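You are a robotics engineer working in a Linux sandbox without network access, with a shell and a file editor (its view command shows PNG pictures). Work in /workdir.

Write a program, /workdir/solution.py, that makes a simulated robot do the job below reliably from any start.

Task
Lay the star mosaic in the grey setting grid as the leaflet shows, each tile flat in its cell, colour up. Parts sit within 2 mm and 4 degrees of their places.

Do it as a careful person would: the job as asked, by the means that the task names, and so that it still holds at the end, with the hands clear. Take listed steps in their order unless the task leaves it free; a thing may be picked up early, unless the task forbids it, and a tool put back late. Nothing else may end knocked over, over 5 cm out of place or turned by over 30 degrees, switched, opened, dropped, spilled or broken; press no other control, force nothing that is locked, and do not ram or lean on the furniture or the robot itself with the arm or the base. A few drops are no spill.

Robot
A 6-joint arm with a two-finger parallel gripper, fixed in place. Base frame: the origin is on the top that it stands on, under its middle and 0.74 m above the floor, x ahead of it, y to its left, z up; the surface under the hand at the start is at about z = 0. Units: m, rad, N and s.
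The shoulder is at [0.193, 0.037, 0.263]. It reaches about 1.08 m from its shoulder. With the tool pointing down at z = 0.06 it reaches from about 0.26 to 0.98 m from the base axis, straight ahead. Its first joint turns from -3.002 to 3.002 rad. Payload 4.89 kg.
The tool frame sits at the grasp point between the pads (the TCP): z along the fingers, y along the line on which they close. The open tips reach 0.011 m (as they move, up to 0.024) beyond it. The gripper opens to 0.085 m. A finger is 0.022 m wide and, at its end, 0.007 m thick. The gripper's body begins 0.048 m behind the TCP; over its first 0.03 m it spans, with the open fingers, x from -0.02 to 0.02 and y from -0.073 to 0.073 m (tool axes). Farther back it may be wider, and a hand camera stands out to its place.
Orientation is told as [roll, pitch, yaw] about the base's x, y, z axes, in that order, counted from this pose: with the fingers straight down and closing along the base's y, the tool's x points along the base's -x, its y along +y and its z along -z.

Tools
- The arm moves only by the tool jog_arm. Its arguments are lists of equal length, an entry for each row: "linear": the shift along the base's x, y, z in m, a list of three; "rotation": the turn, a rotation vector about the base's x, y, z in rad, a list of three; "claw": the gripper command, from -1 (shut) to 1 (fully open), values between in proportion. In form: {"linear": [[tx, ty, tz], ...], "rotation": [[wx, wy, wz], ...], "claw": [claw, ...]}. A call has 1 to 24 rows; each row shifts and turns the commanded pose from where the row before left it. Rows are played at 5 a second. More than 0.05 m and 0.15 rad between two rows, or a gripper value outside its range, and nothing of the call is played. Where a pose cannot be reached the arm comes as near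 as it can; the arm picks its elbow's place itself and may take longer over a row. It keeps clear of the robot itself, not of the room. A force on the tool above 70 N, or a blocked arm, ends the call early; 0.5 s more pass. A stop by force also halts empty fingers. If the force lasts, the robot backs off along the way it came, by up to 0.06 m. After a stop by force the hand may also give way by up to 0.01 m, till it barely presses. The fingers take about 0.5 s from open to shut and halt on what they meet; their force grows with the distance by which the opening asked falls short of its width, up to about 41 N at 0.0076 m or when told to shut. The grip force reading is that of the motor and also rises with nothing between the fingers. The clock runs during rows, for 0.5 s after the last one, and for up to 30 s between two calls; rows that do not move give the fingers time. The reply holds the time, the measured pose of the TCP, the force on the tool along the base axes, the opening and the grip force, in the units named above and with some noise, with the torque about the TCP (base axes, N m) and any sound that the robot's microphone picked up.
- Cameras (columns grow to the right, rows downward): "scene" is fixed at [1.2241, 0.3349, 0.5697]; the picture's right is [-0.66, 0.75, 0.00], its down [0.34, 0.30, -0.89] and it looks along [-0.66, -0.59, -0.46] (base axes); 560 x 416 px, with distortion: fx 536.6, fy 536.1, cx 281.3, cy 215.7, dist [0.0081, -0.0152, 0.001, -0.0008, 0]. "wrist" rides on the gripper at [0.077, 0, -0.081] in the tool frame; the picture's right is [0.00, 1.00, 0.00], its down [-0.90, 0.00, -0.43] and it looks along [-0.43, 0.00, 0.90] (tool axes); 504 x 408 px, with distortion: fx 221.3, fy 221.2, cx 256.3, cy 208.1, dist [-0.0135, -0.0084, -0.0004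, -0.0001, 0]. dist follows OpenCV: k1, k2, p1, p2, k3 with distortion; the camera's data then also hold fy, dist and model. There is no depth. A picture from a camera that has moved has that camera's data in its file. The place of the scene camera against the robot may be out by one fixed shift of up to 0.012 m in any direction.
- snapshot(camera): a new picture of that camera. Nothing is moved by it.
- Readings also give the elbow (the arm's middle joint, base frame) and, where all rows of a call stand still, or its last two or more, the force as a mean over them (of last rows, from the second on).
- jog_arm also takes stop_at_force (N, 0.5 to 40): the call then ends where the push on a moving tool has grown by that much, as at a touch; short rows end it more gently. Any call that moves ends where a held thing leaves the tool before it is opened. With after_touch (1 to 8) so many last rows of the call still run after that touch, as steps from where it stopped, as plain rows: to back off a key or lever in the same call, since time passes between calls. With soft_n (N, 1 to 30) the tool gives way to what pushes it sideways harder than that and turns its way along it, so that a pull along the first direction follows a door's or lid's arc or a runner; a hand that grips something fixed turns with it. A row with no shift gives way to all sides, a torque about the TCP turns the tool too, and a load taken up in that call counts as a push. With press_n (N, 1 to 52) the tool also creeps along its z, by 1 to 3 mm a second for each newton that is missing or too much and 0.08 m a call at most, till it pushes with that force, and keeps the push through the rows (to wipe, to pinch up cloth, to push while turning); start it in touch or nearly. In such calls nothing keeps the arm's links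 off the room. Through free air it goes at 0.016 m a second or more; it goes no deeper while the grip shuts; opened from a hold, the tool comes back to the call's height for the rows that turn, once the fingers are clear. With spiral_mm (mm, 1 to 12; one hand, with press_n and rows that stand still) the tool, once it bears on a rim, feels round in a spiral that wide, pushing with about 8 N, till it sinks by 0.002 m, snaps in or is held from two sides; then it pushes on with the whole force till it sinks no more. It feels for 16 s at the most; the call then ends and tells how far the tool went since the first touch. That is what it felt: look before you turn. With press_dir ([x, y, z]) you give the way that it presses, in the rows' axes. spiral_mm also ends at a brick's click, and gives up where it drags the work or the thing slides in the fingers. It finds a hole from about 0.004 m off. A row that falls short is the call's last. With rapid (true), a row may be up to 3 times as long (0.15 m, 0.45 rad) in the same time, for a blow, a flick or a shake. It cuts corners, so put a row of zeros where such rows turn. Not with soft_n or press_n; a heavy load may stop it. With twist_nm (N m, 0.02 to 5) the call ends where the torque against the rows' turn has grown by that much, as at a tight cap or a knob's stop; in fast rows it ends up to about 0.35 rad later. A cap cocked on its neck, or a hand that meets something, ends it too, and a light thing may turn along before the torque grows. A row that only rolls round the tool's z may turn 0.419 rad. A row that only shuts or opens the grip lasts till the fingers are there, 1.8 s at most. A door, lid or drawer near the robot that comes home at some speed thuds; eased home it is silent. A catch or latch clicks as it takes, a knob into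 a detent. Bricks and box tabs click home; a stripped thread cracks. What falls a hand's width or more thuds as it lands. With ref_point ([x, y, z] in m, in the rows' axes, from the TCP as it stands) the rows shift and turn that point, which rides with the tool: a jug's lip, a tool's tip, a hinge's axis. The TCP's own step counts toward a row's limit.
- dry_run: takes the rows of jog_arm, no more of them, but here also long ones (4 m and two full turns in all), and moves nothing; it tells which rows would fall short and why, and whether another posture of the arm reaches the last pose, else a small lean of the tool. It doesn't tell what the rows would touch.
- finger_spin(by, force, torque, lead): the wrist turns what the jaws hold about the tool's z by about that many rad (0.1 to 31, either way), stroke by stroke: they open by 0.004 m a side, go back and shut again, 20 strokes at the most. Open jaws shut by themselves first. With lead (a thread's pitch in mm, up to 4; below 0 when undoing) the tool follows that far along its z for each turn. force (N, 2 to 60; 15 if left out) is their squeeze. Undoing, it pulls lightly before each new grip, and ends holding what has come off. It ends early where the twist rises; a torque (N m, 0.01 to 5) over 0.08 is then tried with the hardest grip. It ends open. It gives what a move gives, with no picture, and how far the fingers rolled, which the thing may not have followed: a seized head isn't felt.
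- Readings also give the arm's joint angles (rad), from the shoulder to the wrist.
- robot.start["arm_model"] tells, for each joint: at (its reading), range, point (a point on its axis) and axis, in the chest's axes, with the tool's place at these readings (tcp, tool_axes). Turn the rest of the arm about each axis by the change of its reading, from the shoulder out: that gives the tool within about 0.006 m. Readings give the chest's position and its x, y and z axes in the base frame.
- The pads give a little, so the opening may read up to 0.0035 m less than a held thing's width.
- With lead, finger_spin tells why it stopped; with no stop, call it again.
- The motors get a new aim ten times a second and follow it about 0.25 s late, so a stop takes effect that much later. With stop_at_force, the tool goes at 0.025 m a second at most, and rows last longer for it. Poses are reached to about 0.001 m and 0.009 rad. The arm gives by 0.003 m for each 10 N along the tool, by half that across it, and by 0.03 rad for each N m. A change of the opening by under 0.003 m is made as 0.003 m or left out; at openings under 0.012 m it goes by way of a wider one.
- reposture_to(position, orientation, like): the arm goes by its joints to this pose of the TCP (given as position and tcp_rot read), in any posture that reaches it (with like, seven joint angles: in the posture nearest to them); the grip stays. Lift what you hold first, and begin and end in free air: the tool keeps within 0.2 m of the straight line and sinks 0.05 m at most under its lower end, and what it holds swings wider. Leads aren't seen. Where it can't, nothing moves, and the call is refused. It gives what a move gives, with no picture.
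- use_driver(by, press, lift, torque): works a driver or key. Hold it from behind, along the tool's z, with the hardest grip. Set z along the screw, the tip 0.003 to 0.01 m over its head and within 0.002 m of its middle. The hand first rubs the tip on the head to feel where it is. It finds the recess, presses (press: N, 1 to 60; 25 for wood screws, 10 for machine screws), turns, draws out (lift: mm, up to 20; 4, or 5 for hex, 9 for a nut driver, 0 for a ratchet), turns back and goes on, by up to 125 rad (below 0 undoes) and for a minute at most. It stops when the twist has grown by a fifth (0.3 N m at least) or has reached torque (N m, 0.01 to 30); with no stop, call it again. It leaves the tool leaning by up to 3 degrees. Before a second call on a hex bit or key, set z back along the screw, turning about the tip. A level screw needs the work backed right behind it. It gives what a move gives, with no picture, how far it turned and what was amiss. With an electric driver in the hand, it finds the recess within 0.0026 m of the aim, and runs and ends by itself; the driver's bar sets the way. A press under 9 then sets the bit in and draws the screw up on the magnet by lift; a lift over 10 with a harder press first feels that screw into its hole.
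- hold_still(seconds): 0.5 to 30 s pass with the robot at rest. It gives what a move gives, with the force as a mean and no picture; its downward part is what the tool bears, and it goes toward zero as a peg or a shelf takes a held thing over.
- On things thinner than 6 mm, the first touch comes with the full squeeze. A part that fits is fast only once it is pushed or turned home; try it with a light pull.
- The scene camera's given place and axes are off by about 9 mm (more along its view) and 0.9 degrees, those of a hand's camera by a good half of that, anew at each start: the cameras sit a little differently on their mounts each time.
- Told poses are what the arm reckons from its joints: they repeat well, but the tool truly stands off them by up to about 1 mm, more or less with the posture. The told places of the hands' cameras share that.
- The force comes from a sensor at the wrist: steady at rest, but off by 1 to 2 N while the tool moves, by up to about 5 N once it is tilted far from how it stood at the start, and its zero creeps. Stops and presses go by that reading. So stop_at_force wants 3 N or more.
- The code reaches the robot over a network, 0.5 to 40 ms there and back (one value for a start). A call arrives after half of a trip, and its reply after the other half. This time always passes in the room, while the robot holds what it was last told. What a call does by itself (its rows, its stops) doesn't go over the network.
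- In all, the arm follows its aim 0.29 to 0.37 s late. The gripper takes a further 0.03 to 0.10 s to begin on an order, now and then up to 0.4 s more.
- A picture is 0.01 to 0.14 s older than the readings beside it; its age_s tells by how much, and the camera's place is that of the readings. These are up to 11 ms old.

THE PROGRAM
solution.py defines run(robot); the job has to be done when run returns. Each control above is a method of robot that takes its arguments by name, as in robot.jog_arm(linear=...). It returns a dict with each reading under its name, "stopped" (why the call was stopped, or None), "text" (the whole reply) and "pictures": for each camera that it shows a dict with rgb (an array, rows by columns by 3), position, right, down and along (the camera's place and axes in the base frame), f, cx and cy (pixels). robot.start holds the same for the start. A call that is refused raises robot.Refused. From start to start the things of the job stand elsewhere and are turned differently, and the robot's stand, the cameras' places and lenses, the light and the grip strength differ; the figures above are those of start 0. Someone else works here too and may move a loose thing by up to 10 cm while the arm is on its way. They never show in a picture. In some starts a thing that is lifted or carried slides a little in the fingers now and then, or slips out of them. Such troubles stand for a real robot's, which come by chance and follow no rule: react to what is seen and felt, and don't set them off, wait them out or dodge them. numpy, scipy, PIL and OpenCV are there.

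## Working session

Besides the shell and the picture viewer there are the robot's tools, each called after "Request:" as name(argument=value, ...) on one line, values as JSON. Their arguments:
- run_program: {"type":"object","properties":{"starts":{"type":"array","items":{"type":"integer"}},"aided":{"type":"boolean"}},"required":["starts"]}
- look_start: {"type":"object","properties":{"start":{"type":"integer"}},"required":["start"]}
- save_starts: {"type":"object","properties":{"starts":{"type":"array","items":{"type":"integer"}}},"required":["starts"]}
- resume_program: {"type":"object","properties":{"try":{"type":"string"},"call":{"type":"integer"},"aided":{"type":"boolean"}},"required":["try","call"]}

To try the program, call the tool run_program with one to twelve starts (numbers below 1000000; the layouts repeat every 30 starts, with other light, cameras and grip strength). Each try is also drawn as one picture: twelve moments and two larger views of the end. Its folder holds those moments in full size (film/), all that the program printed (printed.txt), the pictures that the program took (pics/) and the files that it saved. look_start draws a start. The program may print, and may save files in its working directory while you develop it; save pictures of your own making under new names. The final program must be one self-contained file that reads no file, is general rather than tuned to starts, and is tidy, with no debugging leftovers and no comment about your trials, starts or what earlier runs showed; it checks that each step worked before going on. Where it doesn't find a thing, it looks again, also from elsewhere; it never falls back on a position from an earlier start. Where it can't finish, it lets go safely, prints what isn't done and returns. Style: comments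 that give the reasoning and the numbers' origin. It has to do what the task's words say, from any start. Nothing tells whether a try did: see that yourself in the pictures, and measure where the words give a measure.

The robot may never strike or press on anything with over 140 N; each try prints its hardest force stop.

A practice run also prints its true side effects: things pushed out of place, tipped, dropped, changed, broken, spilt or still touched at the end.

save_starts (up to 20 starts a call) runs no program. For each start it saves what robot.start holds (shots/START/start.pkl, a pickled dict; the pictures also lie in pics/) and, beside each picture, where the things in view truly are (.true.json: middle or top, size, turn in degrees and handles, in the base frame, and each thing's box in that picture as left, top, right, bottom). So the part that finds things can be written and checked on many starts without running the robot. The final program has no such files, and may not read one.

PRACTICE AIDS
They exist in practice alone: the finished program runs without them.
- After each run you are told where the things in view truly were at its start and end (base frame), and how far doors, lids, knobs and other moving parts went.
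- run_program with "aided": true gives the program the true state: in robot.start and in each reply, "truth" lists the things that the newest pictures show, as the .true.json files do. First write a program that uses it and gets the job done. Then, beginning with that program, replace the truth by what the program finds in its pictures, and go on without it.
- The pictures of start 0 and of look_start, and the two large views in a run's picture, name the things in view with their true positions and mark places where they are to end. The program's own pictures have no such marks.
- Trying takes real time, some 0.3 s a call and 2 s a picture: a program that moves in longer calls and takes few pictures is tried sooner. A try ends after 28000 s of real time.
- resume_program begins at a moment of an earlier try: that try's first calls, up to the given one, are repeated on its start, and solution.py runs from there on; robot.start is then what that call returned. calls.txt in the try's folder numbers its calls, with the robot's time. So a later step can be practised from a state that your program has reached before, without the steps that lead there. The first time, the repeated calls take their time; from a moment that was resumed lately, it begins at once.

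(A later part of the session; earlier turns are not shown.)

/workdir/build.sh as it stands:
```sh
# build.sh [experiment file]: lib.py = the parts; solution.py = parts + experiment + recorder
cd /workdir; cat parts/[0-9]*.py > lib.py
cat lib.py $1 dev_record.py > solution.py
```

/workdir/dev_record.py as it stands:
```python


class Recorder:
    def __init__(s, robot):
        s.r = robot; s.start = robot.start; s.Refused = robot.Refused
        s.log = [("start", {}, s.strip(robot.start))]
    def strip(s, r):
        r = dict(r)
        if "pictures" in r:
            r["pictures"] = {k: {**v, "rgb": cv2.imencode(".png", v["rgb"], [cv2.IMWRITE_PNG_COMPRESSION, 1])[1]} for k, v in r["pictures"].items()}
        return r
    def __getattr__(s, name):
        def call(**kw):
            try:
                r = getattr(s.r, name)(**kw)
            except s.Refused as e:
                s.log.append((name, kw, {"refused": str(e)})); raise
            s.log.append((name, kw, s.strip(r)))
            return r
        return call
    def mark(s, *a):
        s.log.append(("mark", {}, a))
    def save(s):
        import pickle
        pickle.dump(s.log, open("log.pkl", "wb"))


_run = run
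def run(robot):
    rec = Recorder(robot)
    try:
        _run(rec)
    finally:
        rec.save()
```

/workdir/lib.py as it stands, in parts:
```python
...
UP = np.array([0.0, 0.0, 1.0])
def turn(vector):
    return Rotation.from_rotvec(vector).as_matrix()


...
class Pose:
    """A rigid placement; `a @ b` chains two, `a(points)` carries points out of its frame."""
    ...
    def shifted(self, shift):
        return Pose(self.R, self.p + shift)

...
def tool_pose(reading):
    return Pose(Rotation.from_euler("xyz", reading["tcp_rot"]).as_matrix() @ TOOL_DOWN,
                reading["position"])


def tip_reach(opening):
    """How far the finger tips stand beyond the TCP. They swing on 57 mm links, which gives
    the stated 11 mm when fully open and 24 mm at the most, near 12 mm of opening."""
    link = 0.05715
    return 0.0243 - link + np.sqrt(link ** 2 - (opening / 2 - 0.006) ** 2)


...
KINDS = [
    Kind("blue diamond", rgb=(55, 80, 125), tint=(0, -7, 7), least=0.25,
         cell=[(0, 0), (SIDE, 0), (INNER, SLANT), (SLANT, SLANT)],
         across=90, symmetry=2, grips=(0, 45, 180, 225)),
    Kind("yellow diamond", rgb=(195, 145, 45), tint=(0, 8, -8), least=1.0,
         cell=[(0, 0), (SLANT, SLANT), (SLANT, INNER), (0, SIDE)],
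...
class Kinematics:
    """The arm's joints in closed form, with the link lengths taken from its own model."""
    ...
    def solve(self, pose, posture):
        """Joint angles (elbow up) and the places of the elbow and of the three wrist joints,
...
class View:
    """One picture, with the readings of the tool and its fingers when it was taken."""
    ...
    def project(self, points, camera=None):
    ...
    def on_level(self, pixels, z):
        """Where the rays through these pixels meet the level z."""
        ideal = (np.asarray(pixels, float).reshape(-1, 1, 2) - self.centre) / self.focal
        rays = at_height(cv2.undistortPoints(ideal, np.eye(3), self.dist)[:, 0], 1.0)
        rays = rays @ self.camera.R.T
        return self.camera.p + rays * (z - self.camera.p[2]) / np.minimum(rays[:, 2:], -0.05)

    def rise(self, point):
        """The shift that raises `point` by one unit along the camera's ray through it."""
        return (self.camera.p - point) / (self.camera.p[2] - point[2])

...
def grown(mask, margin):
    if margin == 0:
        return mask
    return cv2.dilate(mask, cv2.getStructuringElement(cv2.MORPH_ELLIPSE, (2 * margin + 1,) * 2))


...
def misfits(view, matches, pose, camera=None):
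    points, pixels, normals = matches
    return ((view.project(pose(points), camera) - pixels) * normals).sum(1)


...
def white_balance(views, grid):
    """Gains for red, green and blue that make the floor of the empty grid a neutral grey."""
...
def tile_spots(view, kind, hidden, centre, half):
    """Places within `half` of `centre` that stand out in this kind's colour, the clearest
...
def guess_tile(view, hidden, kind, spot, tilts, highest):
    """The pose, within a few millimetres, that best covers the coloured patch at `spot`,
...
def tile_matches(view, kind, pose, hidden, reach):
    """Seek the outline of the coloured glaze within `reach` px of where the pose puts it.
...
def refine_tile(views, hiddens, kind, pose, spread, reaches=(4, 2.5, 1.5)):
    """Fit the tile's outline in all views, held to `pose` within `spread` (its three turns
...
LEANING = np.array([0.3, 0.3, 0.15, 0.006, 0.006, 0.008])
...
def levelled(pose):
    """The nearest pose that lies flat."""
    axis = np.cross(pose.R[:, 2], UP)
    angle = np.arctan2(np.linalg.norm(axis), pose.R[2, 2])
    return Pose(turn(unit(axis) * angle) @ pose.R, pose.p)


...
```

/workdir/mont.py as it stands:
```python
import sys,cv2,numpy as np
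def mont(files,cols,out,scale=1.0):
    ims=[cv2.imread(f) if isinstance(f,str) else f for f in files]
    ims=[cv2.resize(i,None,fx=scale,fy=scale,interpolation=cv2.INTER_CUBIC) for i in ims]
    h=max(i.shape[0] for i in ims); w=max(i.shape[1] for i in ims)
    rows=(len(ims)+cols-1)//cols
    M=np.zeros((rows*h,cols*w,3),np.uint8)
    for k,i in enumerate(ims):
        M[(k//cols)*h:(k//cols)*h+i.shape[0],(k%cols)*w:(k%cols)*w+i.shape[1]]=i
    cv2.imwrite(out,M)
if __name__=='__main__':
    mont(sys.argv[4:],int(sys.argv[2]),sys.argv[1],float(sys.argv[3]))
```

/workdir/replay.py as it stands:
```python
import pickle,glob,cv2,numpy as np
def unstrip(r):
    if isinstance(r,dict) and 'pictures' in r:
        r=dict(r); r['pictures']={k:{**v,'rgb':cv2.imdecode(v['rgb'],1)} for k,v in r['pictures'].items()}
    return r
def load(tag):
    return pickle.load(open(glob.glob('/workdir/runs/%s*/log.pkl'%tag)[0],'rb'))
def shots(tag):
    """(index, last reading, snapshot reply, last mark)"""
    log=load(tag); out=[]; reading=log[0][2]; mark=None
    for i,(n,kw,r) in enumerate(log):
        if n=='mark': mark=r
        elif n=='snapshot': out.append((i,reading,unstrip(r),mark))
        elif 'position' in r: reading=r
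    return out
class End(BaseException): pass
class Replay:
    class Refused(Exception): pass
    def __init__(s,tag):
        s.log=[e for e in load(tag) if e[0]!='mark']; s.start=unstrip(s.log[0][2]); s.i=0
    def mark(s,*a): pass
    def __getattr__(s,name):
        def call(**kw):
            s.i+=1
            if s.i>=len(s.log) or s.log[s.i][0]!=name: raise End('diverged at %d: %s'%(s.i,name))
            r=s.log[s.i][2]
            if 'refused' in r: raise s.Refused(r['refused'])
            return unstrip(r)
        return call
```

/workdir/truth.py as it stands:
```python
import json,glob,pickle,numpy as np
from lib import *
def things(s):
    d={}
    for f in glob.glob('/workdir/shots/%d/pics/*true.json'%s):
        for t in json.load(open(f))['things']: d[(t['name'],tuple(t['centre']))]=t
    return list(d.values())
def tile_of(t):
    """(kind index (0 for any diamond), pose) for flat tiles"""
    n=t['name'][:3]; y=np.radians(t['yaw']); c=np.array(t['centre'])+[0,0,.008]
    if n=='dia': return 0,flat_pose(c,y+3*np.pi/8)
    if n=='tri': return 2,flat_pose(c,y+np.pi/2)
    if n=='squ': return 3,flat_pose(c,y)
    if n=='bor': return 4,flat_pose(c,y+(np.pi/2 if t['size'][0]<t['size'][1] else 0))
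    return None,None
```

```bash
cd /workdir && grep -v "^   land" runs/014_start30/printed.txt | cut -c1-170 | head -330; ls runs/014_start30 runs/014_start30/film
```

```text
gauge 1.01
mount [ 0.0085  0.0113  0.002   0.0042  0.0041 -0.0078] [ 0.484  -0.3385  0.0243] [0.0051 0.0058 0.0256]
[[0.74, 0.66, 0.69, 0.79], [0.6, 0.71, 0.63, 0.64], [0.77, 0.58, 0.71, 0.83, 0.15, 0.09, 0.06], [0.78, 0.73, 0.76, 0.73], [0.53, 0.76, 0.77, 0.76]]
blue diamond at [ 0.685 -0.26   0.027] t=48
   try (0.0,) 1.00 0.95 1 tilt 4 low 10.5
  felt -3.8 top 24.7
  grip True cost 0.00 0.0297 20.6 [-0.1  0.6 -0.4] tilt 0
  held fit 0.88 [0.38 0.13 0.  ] 1.6 loose 0.87 [ 0.  -0.   0.1] [-0.7  0.5  0.3]
  cell 3 1 [ 0.02 -0.05  0.47]
  stop False [ 0.01 -0.2  -0.59] [-1.2  0.2  0.9]
  SEAT raised -0.7 fit 0.85 [-0.26  0.14] 0.2 deg 
blue diamond at [ 0.822 -0.376  0.023] t=82
   try (0.0,) 1.00 0.95 1 tilt 2 low 9.6
  felt -2.4 top 24.6
  grip True cost 0.00 0.0297 20.3 [ 0.   0.3 -0.1] tilt 0
  held fit 0.73 [0.4  0.04 0.02] 3.5 loose 0.76 [0.3 0.1 0.1] [-1.  -0.5  0.3]
  cell 1 1 [ 0.02  0.34 -0.04]
  stop False [ 0.19 -0.07 -1.21] [0.7 0.4 0.2]
  SEAT raised -1.1 fit 0.92 [0.62 0.69] -0.3 deg 
blue diamond at [ 0.758 -0.479  0.027] t=121
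   try (0.0,) 1.00 0.92 1 tilt 3 low 10.3
  felt -2.6 top 24.5
  grip True cost 0.00 0.0297 19.3 [-0.4  0.2 -0. ] tilt 0
  held fit 0.79 [-0.19 -0.13  0.02] -0.2 loose 0.87 [-0.1 -0.  -0. ] [-1.4 -2.2 -0.3]
  cell 2 1 [-0.03 -0.43 -0.17]
  stop False [-0.45  0.   -0.35] [ 0.3  0.8 -0.1]
  SEAT raised -1.2 fit 0.92 [-0.38 -0.58] 0.3 deg 
blue diamond at [ 0.903 -0.395  0.025] t=159
   try (0.0,) 1.00 0.93 1 tilt 1 low 10.3
  grip False cost 0.88 0.0297 23.4 [ 1.3  1.2 -1.5] tilt 8
  park [ 0.634 -0.164  0.   ] True 1.7
blue diamond at [ 0.634 -0.164  0.018] t=193
   try (0.0,) 1.00 0.91 1 tilt 5 low 2.3
   try (0.0,) 1.00 0.84 2 tilt 3 low 1.5
   try (0.25, 0.5, 0.75) 1.00 0.65 2 tilt 17 low 0.2
   try (1.2, 1.5707963267948966) 0.99 0.60 2 tilt 18 low 1.7
  felt -2.6 top 15.8
  grip True cost 0.00 0.0297 23.6 [ 0.7 -0.3 -0.2] tilt 0
  held fit 0.90 [ 0.44  0.04 -0.  ] -1.3 loose 0.90 [ 0.1 -0.1 -0.1] [ 0.4 -0.1 -0.2]
  cell 0 1 [0.19 0.33 0.18]
  stop False [ 0.01 -0.04 -0.96] [0.4 0.7 0. ]
  SEAT raised -1.1 fit 0.88 [-0.45 -0.04] 0.3 deg 
yellow diamond at [ 0.839 -0.464  0.024] t=236
   try (0.0,) 1.00 0.91 1 tilt 5 low 7.9
   try (0.0,) 1.00 0.76 2 tilt 2 low 10.4
   try (0.25, 0.5, 0.75) 1.00 0.80 2 tilt 4 low 9.0
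   try (1.2, 1.5707963267948966) 0.97 0.65 2 tilt 40 low 9.4
  felt -1.6 top 24.6
  grip True cost 0.00 0.0297 19.2 [-0.3  0.1  0.1] tilt 0
  held fit 0.90 [0.29 0.12 0.  ] -1.0 loose 0.90 [ 0.  -0.1 -0.1] [ 0.5  0.1 -0.2]
  cell 0 1 [-0.15 -0.39  0.15]
  stop True [0.04 0.03 2.75] [ 0.8 -0.4  1.1]
  SEAT raised -1.6 fit 0.53 [0.76 0.43] -0.2 deg 
yellow diamond at [ 0.694 -0.48   0.025] t=283
   try (0.0,) 1.00 0.89 1 tilt 0 low 11.8
TROUBLE nothing is to be felt where the picture showed something
yellow diamond at [ 0.694 -0.479  0.028] t=295
   try (0.0,) 1.00 0.91 1 tilt 3 low 10.1
  felt -2.2 top 24.7
  grip True cost 0.00 0.0297 20.1 [0.  0.2 0.2] tilt 0
  held fit 0.93 [ 0.54 -0.09  0.01] -1.1 loose 0.91 [-0.1  0.   0.1] [-0.   0.1  0. ]
  cell 2 1 [-0.09 -0.4  -0.33]
  stop True [0.25 0.51 3.73] [0.4 0.  0.6]
  SEAT raised -0.5 fit 0.62 [-0.23 -0.3 ] 0.2 deg 
yellow diamond at [ 0.758 -0.376  0.025] t=331
   try (0.0,) 1.00 0.89 1 tilt 3 low 8.5
  felt -1.1 top 24.5
  grip True cost 0.00 0.0297 20.0 [ 0.8  0.1 -0. ] tilt 0
  held fit 0.92 [ 0.21 -0.09  0.03] -1.4 loose 0.96 [-0.1  0.   0.1] [-0.4 -0.6  0.2]
  cell 3 1 [ 0.31 -0.06  0.34]
  stop True [-0.39 -0.51  3.27] [ 0.5 -0.4 -0.3]
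  SEAT raised -0.9 fit 0.61 [-0.    0.26] -1.0 deg 
yellow diamond at [ 0.941 -0.331  0.024] t=371
   try (0.0,) 0.94 0.89 1 tilt 14 low -1.7
   try (0.0,) 0.98 0.79 2 tilt 14 low -0.4
   try (0.25, 0.5, 0.75) 1.00 0.78 2 tilt 14 low -0.5
   try (1.2, 1.5707963267948966) 0.98 0.46 2 tilt 21 low 7.7
  grip False cost 1.20 0.0299 21.2 [ 1.1 -0.4  0.7] tilt 10
  park [ 0.659 -0.163  0.   ] True 2.5
yellow diamond at [ 0.658 -0.164  0.018] t=407
   try (0.0,) 1.00 0.90 1 tilt 4 low 1.0
  felt -2.7 top 15.8
  grip True cost 0.00 0.0297 18.8 [ 0.  -0.5  0.1] tilt 0
  held fit 0.79 [-0.99  0.    0.02] -1.4 loose 0.87 [-0.3  0.1  0.3] [ 0.1 -1.6  0.4]
  cell 1 1 [-0.18  0.12  0.11]
  stop True [-0.82  0.02  2.67] [-0.4 -0.4 -0.5]
  SEAT raised -1.5 fit 0.69 [0.7  0.23] 0.2 deg 
white triangle at [ 0.787 -0.205  0.018] t=444
   try (0.0,) 1.00 0.97 1 tilt 0 low 3.4
  felt -4.0 top 15.5
  grip True cost 0.00 0.0281 23.3 [ 0.  -0.4 -0.6] tilt 0
  held fit 0.88 [0.91 0.13 0.02] 0.6 loose 0.94 [-0.2  0.1  0.4] [-1.  -0.4  0.2]
  cell 1 1 [ 0.54 -0.13  0.04]
  stop True [0.22 0.13 1.98] [0.  0.6 0.3]
  SEAT raised -1.3 fit 0.97 [0.24 0.41] 0.4 deg 
white triangle at [ 0.874 -0.206  0.026] t=475
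   try (0.0,) 0.97 0.94 1 tilt 15 low 1.5
   try (0.0,) 1.00 0.95 2 tilt 17 low 1.2
  grip False cost 0.89 0.0281 24.0 [-0.7  0.2  1.2] tilt 17
  park [ 0.684 -0.163  0.   ] True 2.0
white triangle at [ 0.679 -0.164  0.018] t=512
   try (0.0,) 1.00 0.93 1 tilt 2 low 13.9
TROUBLE nothing is to be felt where the picture showed something
white triangle at [ 0.679 -0.156  0.031] t=522
   try (0.0,) 1.00 0.97 1 tilt 4 low 8.1
TROUBLE nothing is to be felt where the picture showed something
white triangle at [ 0.762 -0.274  0.027] t=532
   try (0.0,) 1.00 0.97 1 tilt 0 low 14.0
TROUBLE nothing is to be felt where the picture showed something
white triangle at [ 0.763 -0.272  0.03 ] t=542
   try (0.0,) 1.00 0.96 1 tilt 1 low 14.2
TROUBLE nothing is to be felt where the picture showed something
white triangle at [ 0.679 -0.16   0.025] t=552
   try (0.0,) 1.00 0.85 1 tilt 5 low 11.6
   try (0.0,) 1.00 0.63 2 tilt 16 low 6.2
   try (0.25, 0.5, 0.75) 1.00 0.65 2 tilt 24 low 6.3
   try (1.2, 1.5707963267948966) 1.00 0.61 2 tilt 16 low 9.9
  grip False cost 0.88 0.02 0.0 [ 0.2  0.5 -2.2] tilt 16
TROUBLE the fingers did not close on the sides of the white triangle
white triangle at [ 0.763 -0.272  0.031] t=572
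   try (0.0,) 1.00 0.96 1 tilt 1 low 14.5
TROUBLE nothing is to be felt where the picture showed something
white triangle at [ 0.693 -0.336  0.027] t=582
   try (0.0,) 1.00 0.98 1 tilt 3 low 9.7
TROUBLE nothing is to be felt where the picture showed something
white triangle at [ 0.694 -0.337  0.027] t=595
   try (0.0,) 1.00 0.97 1 tilt 4 low 10.9
TROUBLE nothing is to be felt where the picture showed something
white triangle at [ 0.693 -0.336  0.028] t=604
   try (0.0,) 1.00 0.98 1 tilt 3 low 11.0
TROUBLE nothing is to be felt where the picture showed something
white triangle at [ 0.676 -0.162  0.026] t=614
   try (0.0,) 0.99 0.95 1 tilt 1 low 8.1
TROUBLE nothing is to be felt where the picture showed something
white triangle at [ 0.763 -0.272  0.031] t=628
   try (0.0,) 1.00 0.95 1 tilt 1 low 14.2
TROUBLE nothing is to be felt where the picture showed something
white triangle at [ 0.693 -0.336  0.028] t=638
   try (0.0,) 1.00 0.96 1 tilt 2 low 11.6
TROUBLE nothing is to be felt where the picture showed something
red square at [ 0.243 -0.276  0.021] t=650
   try (0.0,) 1.00 0.92 1 tilt 1 low 9.6
TROUBLE nothing is to be felt where the picture showed something
red square at [ 0.243 -0.275  0.026] t=662
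   try (0.0,) 1.00 0.93 1 tilt 0 low 11.0
TROUBLE nothing is to be felt where the picture showed something
red square at [ 0.176 -0.275  0.024] t=672
   try (0.0,) 1.00 0.94 1 tilt 1 low 10.2
TROUBLE nothing is to be felt where the picture showed something
red square at [ 0.176 -0.275  0.027] t=682
   try (0.0,) 1.00 0.96 1 tilt 1 low 10.1
TROUBLE nothing is to be felt where the picture showed something
red square at [ 0.103 -0.283  0.027] t=692
   try (0.0,) 1.00 0.88 1 tilt 0 low 10.3
  grip False cost 0.88 0.0432 20.0 [ 0.9  0.8 -2.9] tilt 8
  park [ 0.384 -0.163  0.   ] True 1.4
red square at [ 0.384 -0.162  0.017] t=728
   try (0.0,) 1.00 0.91 1 tilt 2 low 2.2
  felt -3.7 top 15.5
  grip True cost 0.00 0.0428 19.9 [-0.3 -0.2  0.2] tilt 0
  held fit 0.78 [0.22 0.46 0.05] 0.0 loose 0.94 [-0.2  0.8  1.2] [-0.2  0.3 -0.1]
  park [ 0.459 -0.163  0.   ] True -0.6
red square at [ 0.459 -0.164  0.015] t=757
   try (0.0,) 1.00 0.92 1 tilt 2 low 0.9
  felt -2.0 top 15.7
  grip True cost 0.00 0.0432 20.4 [ 0.3  0.2 -0. ] tilt 0
  held fit 0.79 [-0.    0.05  0.05] 0.7 loose 0.95 [-0.   0.5  0.8] [-0.3  0.8 -0.2]
  park [ 0.509 -0.163  0.   ] True 0.2
red square at [ 0.509 -0.163  0.016] t=783
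   try (0.0,) 1.00 0.93 1 tilt 1 low 1.8
  felt -2.6 top 15.8
  grip True cost 0.00 0.0428 19.6 [ 0.2  0.3 -0.4] tilt 0
  held fit 0.81 [-0.67 -0.04  0.05] 0.8 loose 0.97 [-0.7  0.1  0.9] [-0.8 -0.3 -0.2]
  park [ 0.509 -0.163  0.   ] True -0.0
red square at [ 0.509 -0.163  0.016] t=809
   try (0.0,) 1.00 0.95 1 tilt 1 low 0.9
  felt -1.8 top 15.8
  grip True cost 0.00 0.0428 20.1 [0.  0.2 0.2] tilt 0
  held fit 0.83 [ 0.07 -0.33  0.06] 0.2 loose 0.96 [-0.1  0.7  0.9] [-0.1  0.2 -0.1]
  cell 0 1 [ 0.07 -0.07 -0.28]
  stop True [-0.66  0.09  3.36] [0.7 0.4 0.5]
  SEAT raised -0.9 fit 0.89 [-0.06  0.06] -0.1 deg 
red square at [ 0.266 -0.207  0.026] t=844
   try (0.0,) 1.00 0.90 1 tilt 7 low 3.3
   try (0.0,) 1.00 0.79 2 tilt 8 low 2.0
   try (0.25, 0.5, 0.75) 1.00 0.80 2 tilt 8 low 1.9
   try (1.2, 1.5707963267948966) 1.00 0.80 2 tilt 8 low 2.1
  grip False cost 0.91 0.0432 19.6 [ 0.9  0.4 -0.1] tilt 10
  park [ 0.384 -0.164  0.   ] True 2.0
red square at [ 0.384 -0.165  0.018] t=901
   try (0.0,) 1.00 0.91 1 tilt 1 low 2.3
  felt -2.6 top 15.9
  grip True cost 0.00 0.0428 23.5 [0.  0.2 0.2] tilt 0
  held fit 0.83 [ 0.01 -0.17  0.04] 0.4 loose 0.93 [0.1 0.1 0. ] [-1.  -0.3  0.5]
  cell 3 1 [-0.61  0.22  0.18]
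  stop True [ 0.93 -0.21  3.73] [0.2 0.3 0.2]
  SEAT raised -0.1 fit 0.78 [ 0.65 -0.44] -0.0 deg 
red square at [ 0.243 -0.274  0.027] t=938
   try (0.0,) 1.00 0.94 1 tilt 1 low 10.7
  felt -2.1 top 24.8
  grip True cost 0.00 0.0428 19.5 [ 0.4  0.4 -0.3] tilt 0
  held fit 0.79 [-0.17  0.64  0.07] -0.3 loose 0.92 [ 0.1 -0.5  0.6] [0.6 0.3 0.2]
  cell 2 1 [-0.15  0.81 -0.69]
  stop True [ 0.64 -0.08  3.16] [-0.2  0.6  0.5]
  SEAT raised -0.4 fit 0.79 [-0.16 -0.38] 0.1 deg 
red square at [ 0.176 -0.275  0.026] t=976
   try (0.0,) 1.00 0.92 1 tilt 0 low 10.7
  felt -2.1 top 24.8
  grip True cost 0.00 0.0432 19.6 [-0.1  0.3  0.3] tilt 0
  held fit 0.74 [ 0.73 -0.12  0.07] 0.2 loose 0.93 [-0.7  0.1  0.8] [-0.5 -0.6 -0.3]
  park [ 0.458 -0.163  0.   ] True -0.1
red square at [ 0.458 -0.163  0.016] t=1007
   try (0.0,) 1.00 0.90 1 tilt 1 low 1.8
  felt -2.5 top 15.9
  grip True cost 0.00 0.0428 20.0 [ 0.5  0.3 -0.2] tilt 0
  held fit 0.88 [ 0.   -0.39  0.04] 0.8 loose 0.96 [0.2 0.6 0.8] [ 0.1  0.7 -0.1]
  cell 1 1 [ 0.56 -0.27  0.53]
  stop True [ 0.59 -0.03  2.17] [-0.5  0.3  0.3]
  SEAT raised -1.8 fit 0.91 [-0.71  0.77] 0.2 deg 
green bar at [ 0.247 -0.4    0.018] t=1043
   try (0.0,) 1.00 0.84 1 tilt 0 low 8.7
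   try (0.25, 0.5, 0.75) 1.00 0.88 1 tilt 5 low 8.5
   try (0.0,) 1.00 0.88 2 tilt 3 low 8.9
  felt -0.6 top 24.8
  grip True cost 0.00 0.0179 21.5 [ 0.4 -0.2 -0.4] tilt 0
  held fit 0.63 [0.07 0.05 0.06] -2.7 loose 0.82 [0.2 0.1 2. ] [-0.7  0.8 -0.1]
TROUBLE there is no place to put the green bar down
Traceback (most recent call last):
  File "solution.py", line 1649, in lay_all
    self.lay_one(kind)
    ~~~~~~~~~~~~^^^^^^
  File "solution.py", line 1621, in lay_one
    self.park()
    ~~~~~~~~~^^
  File "solution.py", line 1590, in park
    raise Trouble(f"there is no place to put the {kind.name} down")
<run_path>.Trouble: there is no place to put the green bar down

During handling of the above exception, another exception occurred:

Traceback (most recent call last):
  File "solution.py", line 1690, in run
    _run(rec)
    ~~~~^^^^^
  File "solution.py", line 1658, in run
    job.lay_all()
    ~~~~~~~~~~~^^
  File "solution.py", line 1652, in lay_all
    self.recover()
    ~~~~~~~~~~~~^^
  File "solution.py", line 1637, in recover
    self.park()
    ~~~~~~~~~^^
  File "solution.py", line 1590, in park
    raise Trouble(f"there is no place to put the {kind.name} down")
<run_path>.Trouble: there is no place to put the green bar down
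runs/014_start30:
calls.txt
film
film.png
log.pkl
pics
printed.txt
solution.py

runs/014_start30/film:
00_0s.png
01_42s.png
02_76s.png
03_115s.png
04_167s.png
05_235s.png
06_364s.png
07_511s.png
08_669s.png
09_784s.png
10_917s.png
11_1069s.png
```

```bash
cd /workdir && cat t_edge.py; ls runs/014_start30/pics | head -5; ls runs/014_start30/pics | wc -l; python - <<'E'
from replay import *
from mont import mont
S=shots('014')
print(len(S))
for k,(i,r,s,m) in enumerate(S):
    print(k,i,round(r['t']),np.round(r['position'],3),r['gripper_width'],end=' | ')
E
```

```text
from truth import *
from replay import *
import lib,collections
log=load('010'); m=[r for n,kw,r in log if n=='mark' and r[0]=='calibrated'][0]; mount=m[1]; grid=Pose(m[2],m[3])
S=shots('010')
gains=white_balance([View(sn['pictures']['wrist'],rd,mount) for i,rd,sn,mk in S if mk[0]=='cal'],grid)
D=collections.defaultdict(list)
for i,rd,sn,mk in [s for s in S if s[3][0]=='pre']+[s for s in shots('012') if s[3][0]=='pre']:
    V=View(sn['pictures']['wrist'],rd,mount,gains); hid=grown(V.hand,2); out=[]
    for k,kind in enumerate(KINDS):
        for spot in tile_spots(V,kind,hid,V.on_level([V.centre],.02)[0],.12):
            P,sc=guess_tile([V],[hid],kind,spot,[])
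            if sc<.85: continue
            z=.025 if P.p[2]>.0205 else .016
            ray=V.camera.p-P.p; P=P.shifted(ray/ray[2]*(z-P.p[2]))
            Q,sh=refine_tile([V],[hid],kind,P,np.array([1e-4,1e-4,.1,.004,.004,1e-5]))
            F,sh2=refine_tile([V],[hid],kind,Q,np.array([.3,.3,.1,.004,.004,.01]))
            out.append('%d:%.2f t%.1f z%.1f'%(k,sh,np.degrees(F.tilt),(F.p[2]-z)*1000))
            if sh<.85: continue
            M,er,_=tile_matches(V,kind,Q,hid,1.5); r=-misfits(V,M,Q)
            up=((V.project(Q(M[0]+.001*UP))-V.project(Q(M[0])))*M[2]).sum(1)
            D[k]+=list(zip(er,r,up))
    print(out)
for k,d in D.items():
    d=np.array(d); far=d[:,0]<.4; A=np.c_[np.ones((~far).sum()),d[~far,2]]
    print(k,'far %.2f+-%.2f'%(d[far,1].mean(),d[far,1].std()),'near %.2f+-%.2f'%(d[~far,1].mean(),d[~far,1].std()),np.round(np.linalg.lstsq(A,d[~far,1],rcond=None)[0],2),len(d))
000_scene.json
000_scene.png
000_wrist.json
000_wrist.png
004_wrist.json
182
89
0 4 3 [ 0.399 -0.15   0.423] 0.0851 | 1 7 10 [ 0.485 -0.328  0.163] 0.0851 | 2 10 13 [ 0.469 -0.308  0.156] 0.0851 | 3 13 16 [ 0.538 -0.377  0.151] 0.0851 | 4 16 19 [ 0.471 -0.397  0.155] 0.0851 | 5 19 22 [ 0.508 -0.335  0.162] 0.0851 | 6 22 26 [ 0.468 -0.357  0.163] 0.0851 | 7 25 28 [ 0.436 -0.314  0.152] 0.0851 | 8 28 34 [ 0.538 -0.281  0.094] 0.008 | 9 33 42 [ 0.183 -0.297  0.355] 0.0849 | 10 36 48 [ 0.782 -0.311  0.355] 0.0849 | 11 39 52 [ 0.685 -0.259  0.111] 0.0407 | 12 49 66 [ 0.502 -0.377  0.081] 0.0297 | 13 61 82 [ 0.502 -0.377  0.119] 0.0605 | 14 64 85 [ 0.822 -0.376  0.108] 0.0405 | 15 74 101 [ 0.466 -0.3    0.081] 0.0297 | 16 90 121 [ 0.467 -0.3    0.119] 0.0607 | 17 93 124 [ 0.758 -0.478  0.112] 0.0407 | 18 103 140 [ 0.445 -0.356  0.082] 0.0297 | 19 119 159 [ 0.445 -0.357  0.119] 0.06 | 20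 123 166 [ 0.892 -0.391  0.105] 0.0407 | 21 137 194 [ 0.634 -0.165  0.102] 0.0405 | 22 140 199 [ 0.646 -0.19   0.133] 0.0851 | 23 150 216 [ 0.522 -0.322  0.081] 0.0297 | 24 167 236 [ 0.524 -0.322  0.119] 0.06 | 25 170 240 [ 0.838 -0.464  0.108] 0.0407 | 26 173 244 [ 0.83  -0.438  0.139] 0.0851 | 27 185 272 [ 0.499 -0.299  0.082] 0.0297 | 28 193 283 [ 0.499 -0.299  0.119] 0.0596 | 29 196 286 [ 0.694 -0.48   0.11 ] 0.0407 | 30 204 296 [ 0.694 -0.479  0.113] 0.0407 | 31 214 311 [ 0.468 -0.378  0.08 ] 0.0297 | 32 231 331 [ 0.468 -0.378  0.12 ] 0.0605 | 33 234 334 [ 0.758 -0.376  0.109] 0.0405 | 34 244 350 [ 0.523 -0.353  0.081] 0.0297 | 35 261 371 [ 0.524 -0.353  0.119] 0.0605 | 36 264 375 [ 0.93  -0.327  0.102] 0.0407 | 37 267 380 [ 0.899 -0.297  0.125] 0.0851 | 38 281 409 [ 0.658 -0.164  0.103] 0.0407 | 39 291 424 [ 0.445 -0.324  0.081] 0.0297 | 40 307 444 [ 0.445 -0.323  0.119] 0.0607 | 41 310 447 [ 0.787 -0.205  0.102] 0.0396 | 42 320 463 [ 0.482 -0.276  0.082] 0.0281 | 43 329 475 [ 0.482 -0.276  0.119] 0.06 | 44 332 478 [ 0.874 -0.206  0.111] 0.04 | 45 336 489 [ 0.848 -0.206  0.132] 0.0849 | 46 350 513 [ 0.679 -0.165  0.102] 0.0391 | 47 358 523 [ 0.679 -0.156  0.115] 0.0405 | 48 366 533 [ 0.762 -0.273  0.112] 0.0396 | 49 374 544 [ 0.763 -0.272  0.115] 0.04 | 50 382 554 [ 0.679 -0.16   0.109] 0.0405 | 51 385 558 [ 0.706 -0.158  0.144] 0.0851 | 52 394 574 [ 0.764 -0.271  0.117] 0.04 | 53 402 586 [ 0.694 -0.336  0.113] 0.0405 | 54 410 596 [ 0.694 -0.336  0.113] 0.04 | 55 418 605 [ 0.694 -0.336  0.115] 0.04 | 56 426 618 [ 0.654 -0.16   0.104] 0.04 | 57 434 630 [ 0.764 -0.271  0.118] 0.04 | 58 442 642 [ 0.694 -0.336  0.116] 0.0405 | 59 450 654 [ 0.244 -0.275  0.107] 0.0536 | 60 458 664 [ 0.244 -0.274  0.112] 0.0545 | 61 466 673 [ 0.176 -0.275  0.11 ] 0.0536 | 62 474 683 [ 0.176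 -0.274  0.114] 0.0536 | 63 483 700 [ 0.112 -0.29   0.107] 0.0541 | 64 498 729 [ 0.384 -0.163  0.101] 0.0545 | 65 509 745 [ 0.43  -0.395  0.08 ] 0.0428 | 66 518 758 [ 0.458 -0.163  0.098] 0.0545 | 67 528 772 [ 0.538 -0.281  0.08 ] 0.0432 | 68 537 784 [ 0.509 -0.163  0.099] 0.0545 | 69 547 798 [ 0.538 -0.282  0.081] 0.0428 | 70 556 810 [ 0.51  -0.163  0.099] 0.0545 | 71 566 824 [ 0.538 -0.282  0.08 ] 0.0428 | 72 582 844 [ 0.538 -0.282  0.119] 0.0605 | 73 589 860 [ 0.265 -0.207  0.109] 0.0545 | 74 593 870 [ 0.294 -0.214  0.135] 0.0851 | 75 610 902 [ 0.384 -0.165  0.102] 0.0545 | 76 620 918 [ 0.541 -0.393  0.078] 0.0428 | 77 637 938 [ 0.54  -0.393  0.119] 0.06 | 78 640 941 [ 0.243 -0.274  0.11 ] 0.0541 | 79 650 955 [ 0.43  -0.395  0.08 ] 0.0428 | 80 667 976 [ 0.428 -0.395  0.119] 0.06 | 81 670 979 [ 0.177 -0.275  0.109] 0.0541 | 82 680 996 [ 0.427 -0.284  0.08 ] 0.0432 | 83 689 1009 [ 0.458 -0.163  0.099] 0.0545 | 84 699 1022 [ 0.426 -0.284  0.081] 0.0428 | 85 716 1043 [ 0.427 -0.284  0.119] 0.0605 | 86 719 1046 [ 0.247 -0.4    0.104] 0.0292 | 87 722 1050 [ 0.273 -0.397  0.142] 0.0851 | 88 732 1066 [ 0.396 -0.35   0.083] 0.0179 | 
```

View /workdir/runs/014_start30/film.png

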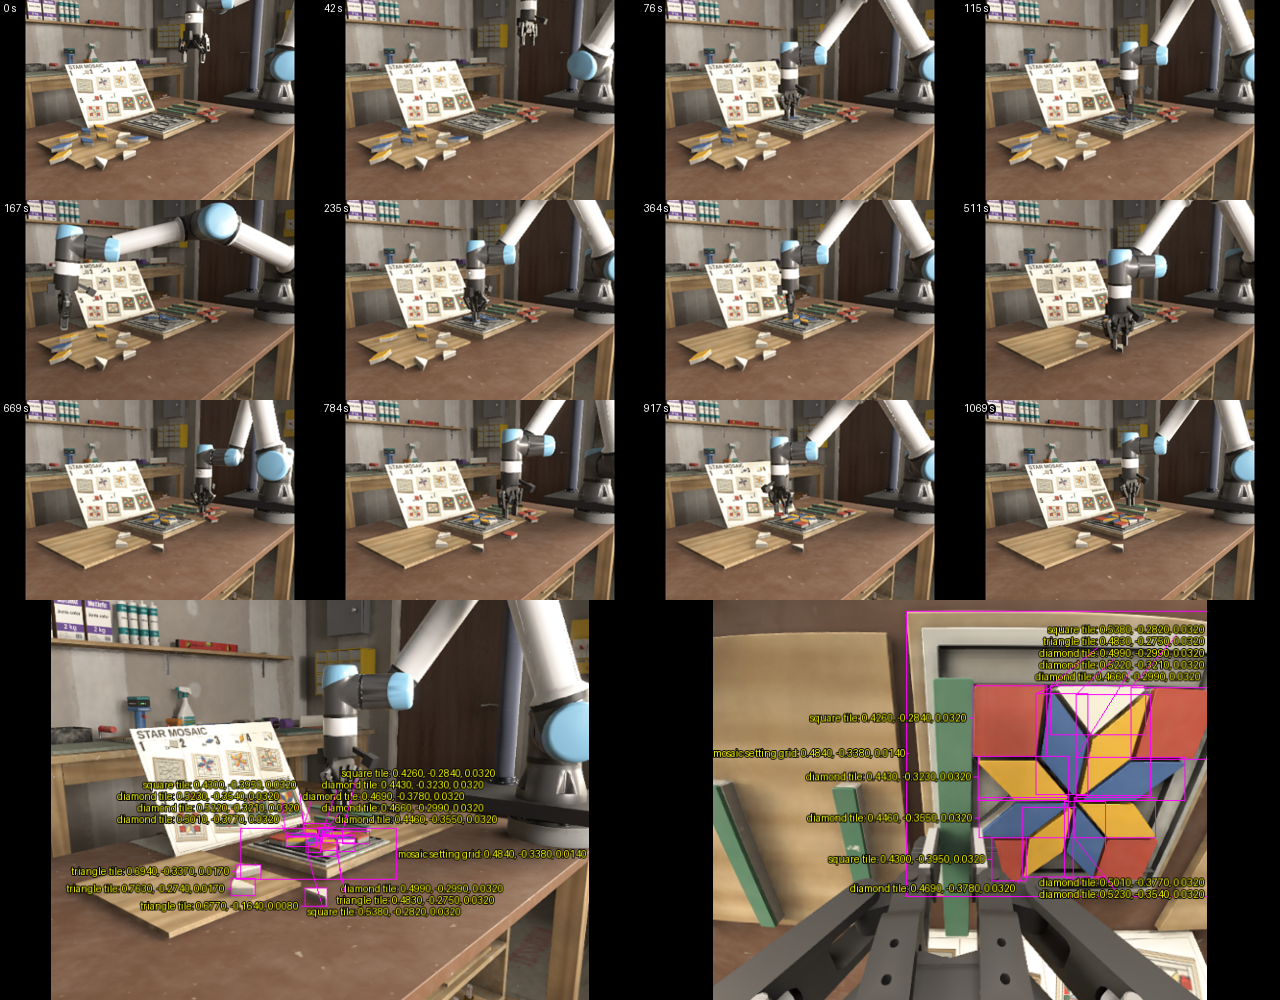

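```bash
cd /workdir && sh build.sh && cat > t_zoom.py <<'E'
from replay import *
from lib import *
from mont import mont
S=shots('014')
mount=np.array([ 0.0085,0.0113,0.002,0.0042,0.0041,-0.0078])
ims=[]
for k in (11,41,48,59,12,42,65,88):
    i,r,s,m=S[k]
    rgb=s['pictures']['wrist']['rgb']
    c=rgb[60:330,160:350] if k in (12,42,65,88) else rgb[60:330,160:350]
    ims.append(cv2.resize(c[...,::-1],None,fx=2,fy=2,interpolation=cv2.INTER_NEAREST))
mont(ims,4,'v/z.png')
E
python t_zoom.py
```

```text
(no output)
```

View /workdir/v/z.png

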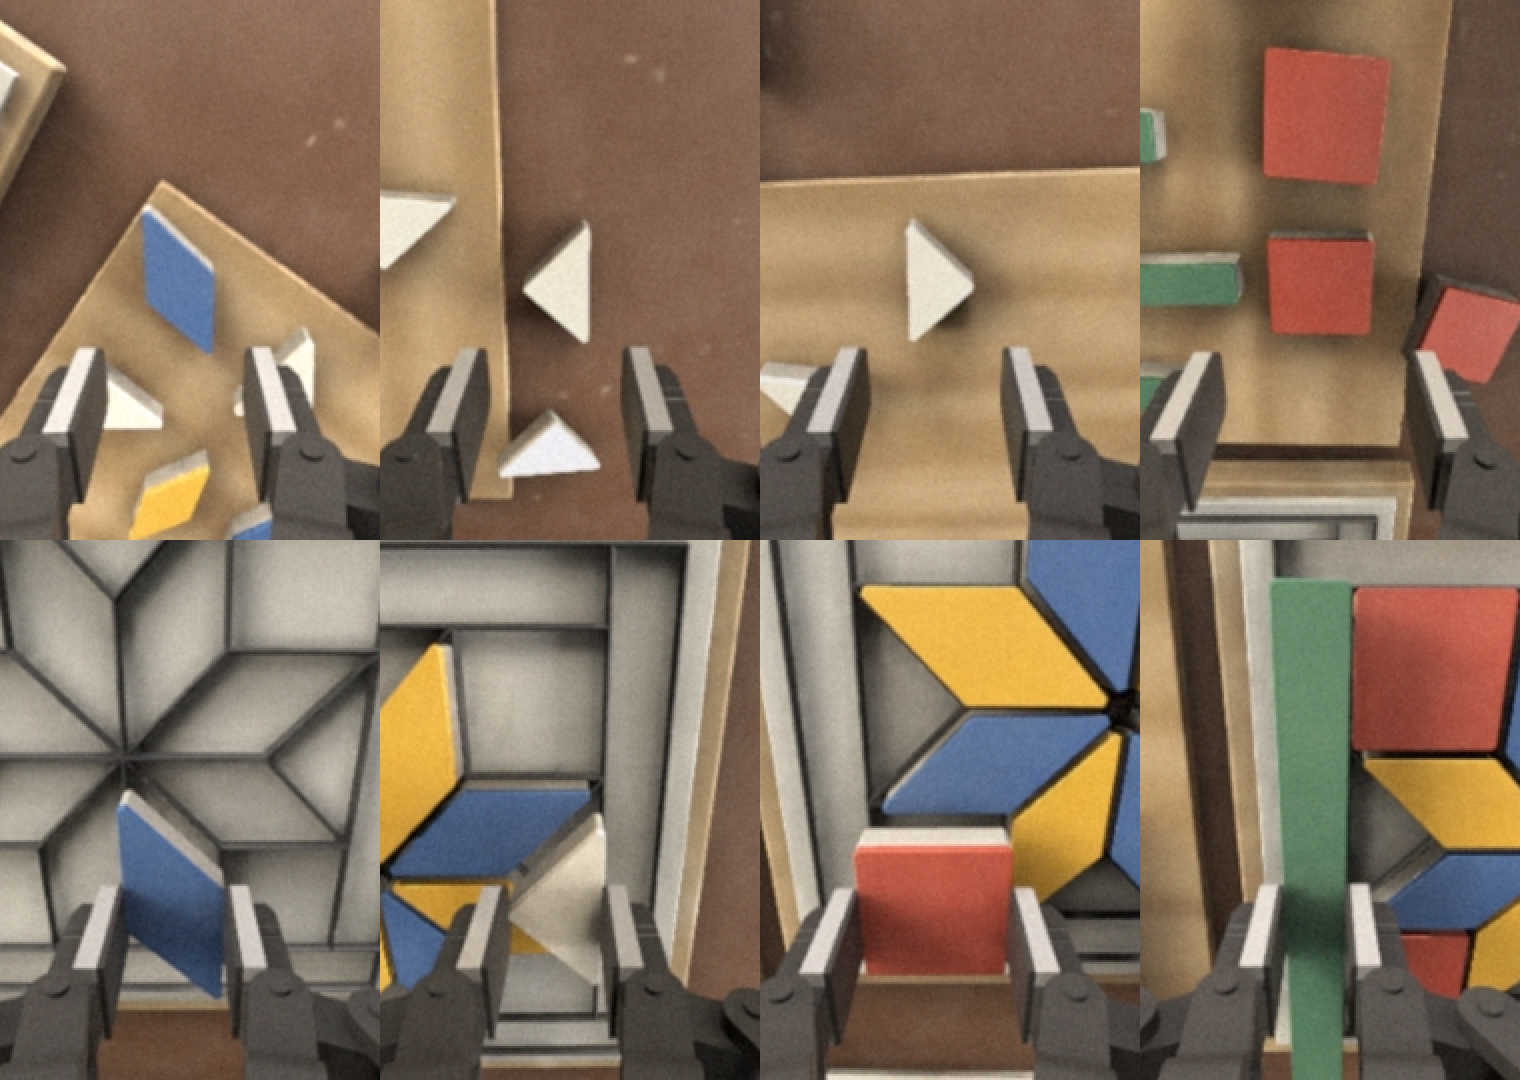

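```bash
cd /workdir && cat > t_edge.py <<'E'
from truth import *
from replay import *
import lib,collections
def go(views):
    D=collections.defaultdict(list)
    for V in views:
        hid=grown(V.hand,2)
        for k,kind in enumerate(KINDS):
            for spot in tile_spots(V,kind,hid,V.on_level([V.centre],.02)[0],.10):
                P,sc=guess_tile(V,hid,kind,spot,(0.,),.009)
                if sc<.85: continue
                P,sh=refine_tile([V],[hid],kind,P,LEANING)
                if P.tilt>.1 or sh<.8: continue
                z=.0247 if P.p[2]>.0225 else .0157
                P=levelled(P); P=P.shifted(V.rise(P.p)*(z-P.p[2]))
                Q,sh=refine_tile([V],[hid],kind,P,np.array([1e-4,1e-4,.1,.004,.004,1e-5]))
                M,er,n=tile_matches(V,kind,Q,hid,1.5); r=-misfits(V,M,Q)
                if n<len(kind.rim)*.9: continue
                up=((V.project(Q(M[0]+.001*UP))-V.project(Q(M[0])))*M[2]).sum(1)
                D[k]+=list(zip(er,r,up))
    for k,d in sorted(D.items()):
        d=np.array(d); far=d[:,0]<.4; A=np.c_[np.ones((~far).sum()),d[~far,2]]
        print(k,'far %.2f+-%.2f'%(np.median(d[far,1]),d[far,1].std()),'near %.2f+-%.2f'%(np.median(d[~far,1]),d[~far,1].std()),np.round(np.linalg.lstsq(A,d[~far,1],rcond=None)[0],2),len(d))
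log=load('010'); m=[r for n,kw,r in log if n=='mark' and r[0]=='calibrated'][0]; mount=m[1]; grid=Pose(m[2],m[3])
S=shots('010')
gains=white_balance([View(sn['pictures']['wrist'],rd,mount) for i,rd,sn,mk in S if mk[0]=='cal'],grid)
print(mount)
go([View(sn['pictures']['wrist'],rd,mount,gains) for i,rd,sn,mk in S if mk[0]=='pre'])
S=shots('014'); mount=np.array([ 0.0085,0.0113,0.002,0.0042,0.0041,-0.0078]); grid=Pose(turn([0.0051,0.0058,0.0256]),[0.484,-0.3385,0.0243])
gains=white_balance([View(sn['pictures']['wrist'],rd,mount) for i,rd,sn,mk in S[1:8]],grid)
go([View(sn['pictures']['wrist'],rd,mount,gains) for i,rd,sn,mk in S[11:] if np.linalg.norm(np.array(rd['position'][:2])-grid.p[:2])>.15 and rd['gripper_width']<.08])
log=load('014')
for n,kw,r in log:
    if n=='jog_arm' and r.get('stopped') and r['gripper_width']<.01:
        print(np.round(r['position'][:2],3), '%.1f'%(1000*(r['position'][2]-tip_reach(.008))), '%.1f'%r['wrist_force'][2], end=' | ')
E
python t_edge.py
```

```text
[-0.00661914  0.00072752 -0.01073065  0.00284972 -0.00352662  0.00405458]
0 far 0.13+-0.13 near 0.23+-0.13 [-1.3  -4.59] 120
1 far 0.17+-0.33 near 0.29+-0.45 [0.42 0.24] 235
2 far 0.05+-0.16 near 0.22+-0.29 [0.33 0.82] 170
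3 far 0.15+-0.13 near 0.10+-0.08 [-0.03 -0.31] 120
0 far 0.17+-0.23 near 0.11+-0.21 [-0.   -0.47] 200
1 far 0.16+-0.28 near 0.34+-0.36 [0.31 0.04] 480
2 far 0.11+-0.15 near 0.49+-0.52 [0.76 0.72] 702
3 far 0.26+-0.26 near 0.27+-0.17 [0.34 0.18] 1000
4 far 0.03+-0.36 near 0.02+-0.32 [1.45 3.63] 1115
[ 0.538 -0.281] 24.2 0.5 | [ 0.686 -0.26 ] 24.7 0.7 | [ 0.502 -0.377] 39.7 1.2 | [ 0.822 -0.375] 24.6 0.3 | [ 0.467 -0.3  ] 39.9 0.1 | [ 0.758 -0.479] 24.5 1.5 | [ 0.445 -0.356] 39.8 0.3 | [ 0.634 -0.165] 15.8 1.0 | [ 0.524 -0.322] 39.7 1.0 | [ 0.838 -0.463] 24.6 0.6 | [ 0.499 -0.299] 39.6 0.8 | [ 0.694 -0.479] 24.7 1.0 | [ 0.469 -0.379] 39.8 0.8 | [ 0.757 -0.375] 24.5 1.0 | [ 0.524 -0.353] 39.6 0.2 | [ 0.659 -0.165] 15.8 0.0 | [ 0.446 -0.323] 39.9 0.6 | [ 0.787 -0.206] 15.5 1.0 | [ 0.482 -0.276] 40.0 -0.2 | [ 0.383 -0.162] 15.5 0.0 | [ 0.458 -0.163] 15.7 0.9 | [ 0.509 -0.162] 15.8 0.9 | [ 0.509 -0.163] 15.8 0.3 | [ 0.538 -0.282] 39.7 0.8 | [ 0.385 -0.165] 15.9 0.8 | [ 0.54  -0.393] 39.9 -0.4 | [ 0.244 -0.275] 24.8 0.8 | [ 0.428 -0.395] 39.7 0.6 | [ 0.178 -0.272] 24.8 2.3 | [ 0.458 -0.162] 15.9 -0.2 | [ 0.427 -0.285] 39.7 0.1 | [ 0.246 -0.398] 24.8 0.0 | 
```

```bash
cd /workdir && cat > t_land.py <<'E'
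from replay import *
from lib import *
log=load('014'); K=Kinematics(log[0][2])
print(log[5][2].keys()); print(log[5][2]['joint angles'],log[5][2]['position'],log[5][2]['tcp_rot'])
aim=tool_pose(log[0][2]); prev=None
for i,(n,kw,r) in enumerate(log):
    if n!='jog_arm': continue
    L=np.array(kw['linear']); W=np.array(kw['rotation'])
    for l,w in zip(L,W): aim=Pose(turn(w)@aim.R,aim.p+l)
    P=tool_pose(r)
    qa=K.solve(aim,1)[0]; qm=K.solve(P,1)[0]; q=np.array(r['joint angles'])[K.used]
    if 72<i<92 or 100<i<118:
        print(i,len(L),'S' if r['stopped'] else ' ',np.round(L.sum(0)*1000,1),'dcmd',np.round(1000*(qa-prev[0]),1),'dq',np.round(1000*(qm-prev[1]),1),'err',np.round(1000*(qm-qa),1))
    if r['stopped']: aim=P; qa=qm
    prev=qa,qm
E
python t_land.py | cut -c1-220 | sed 's/  */ /g'
```

```text
dict_keys(['stopped', 'text', 'every row is in reach', 'pictures'])Traceback (most recent call last):
  File "/workdir/t_land.py", line 4, in <module>
    print(log[5][2].keys()); print(log[5][2]['joint angles'],log[5][2]['position'],log[5][2]['tcp_rot'])
                                   ~~~~~~~~~^^^^^^^^^^^^^^^^
KeyError: 'joint angles'
```

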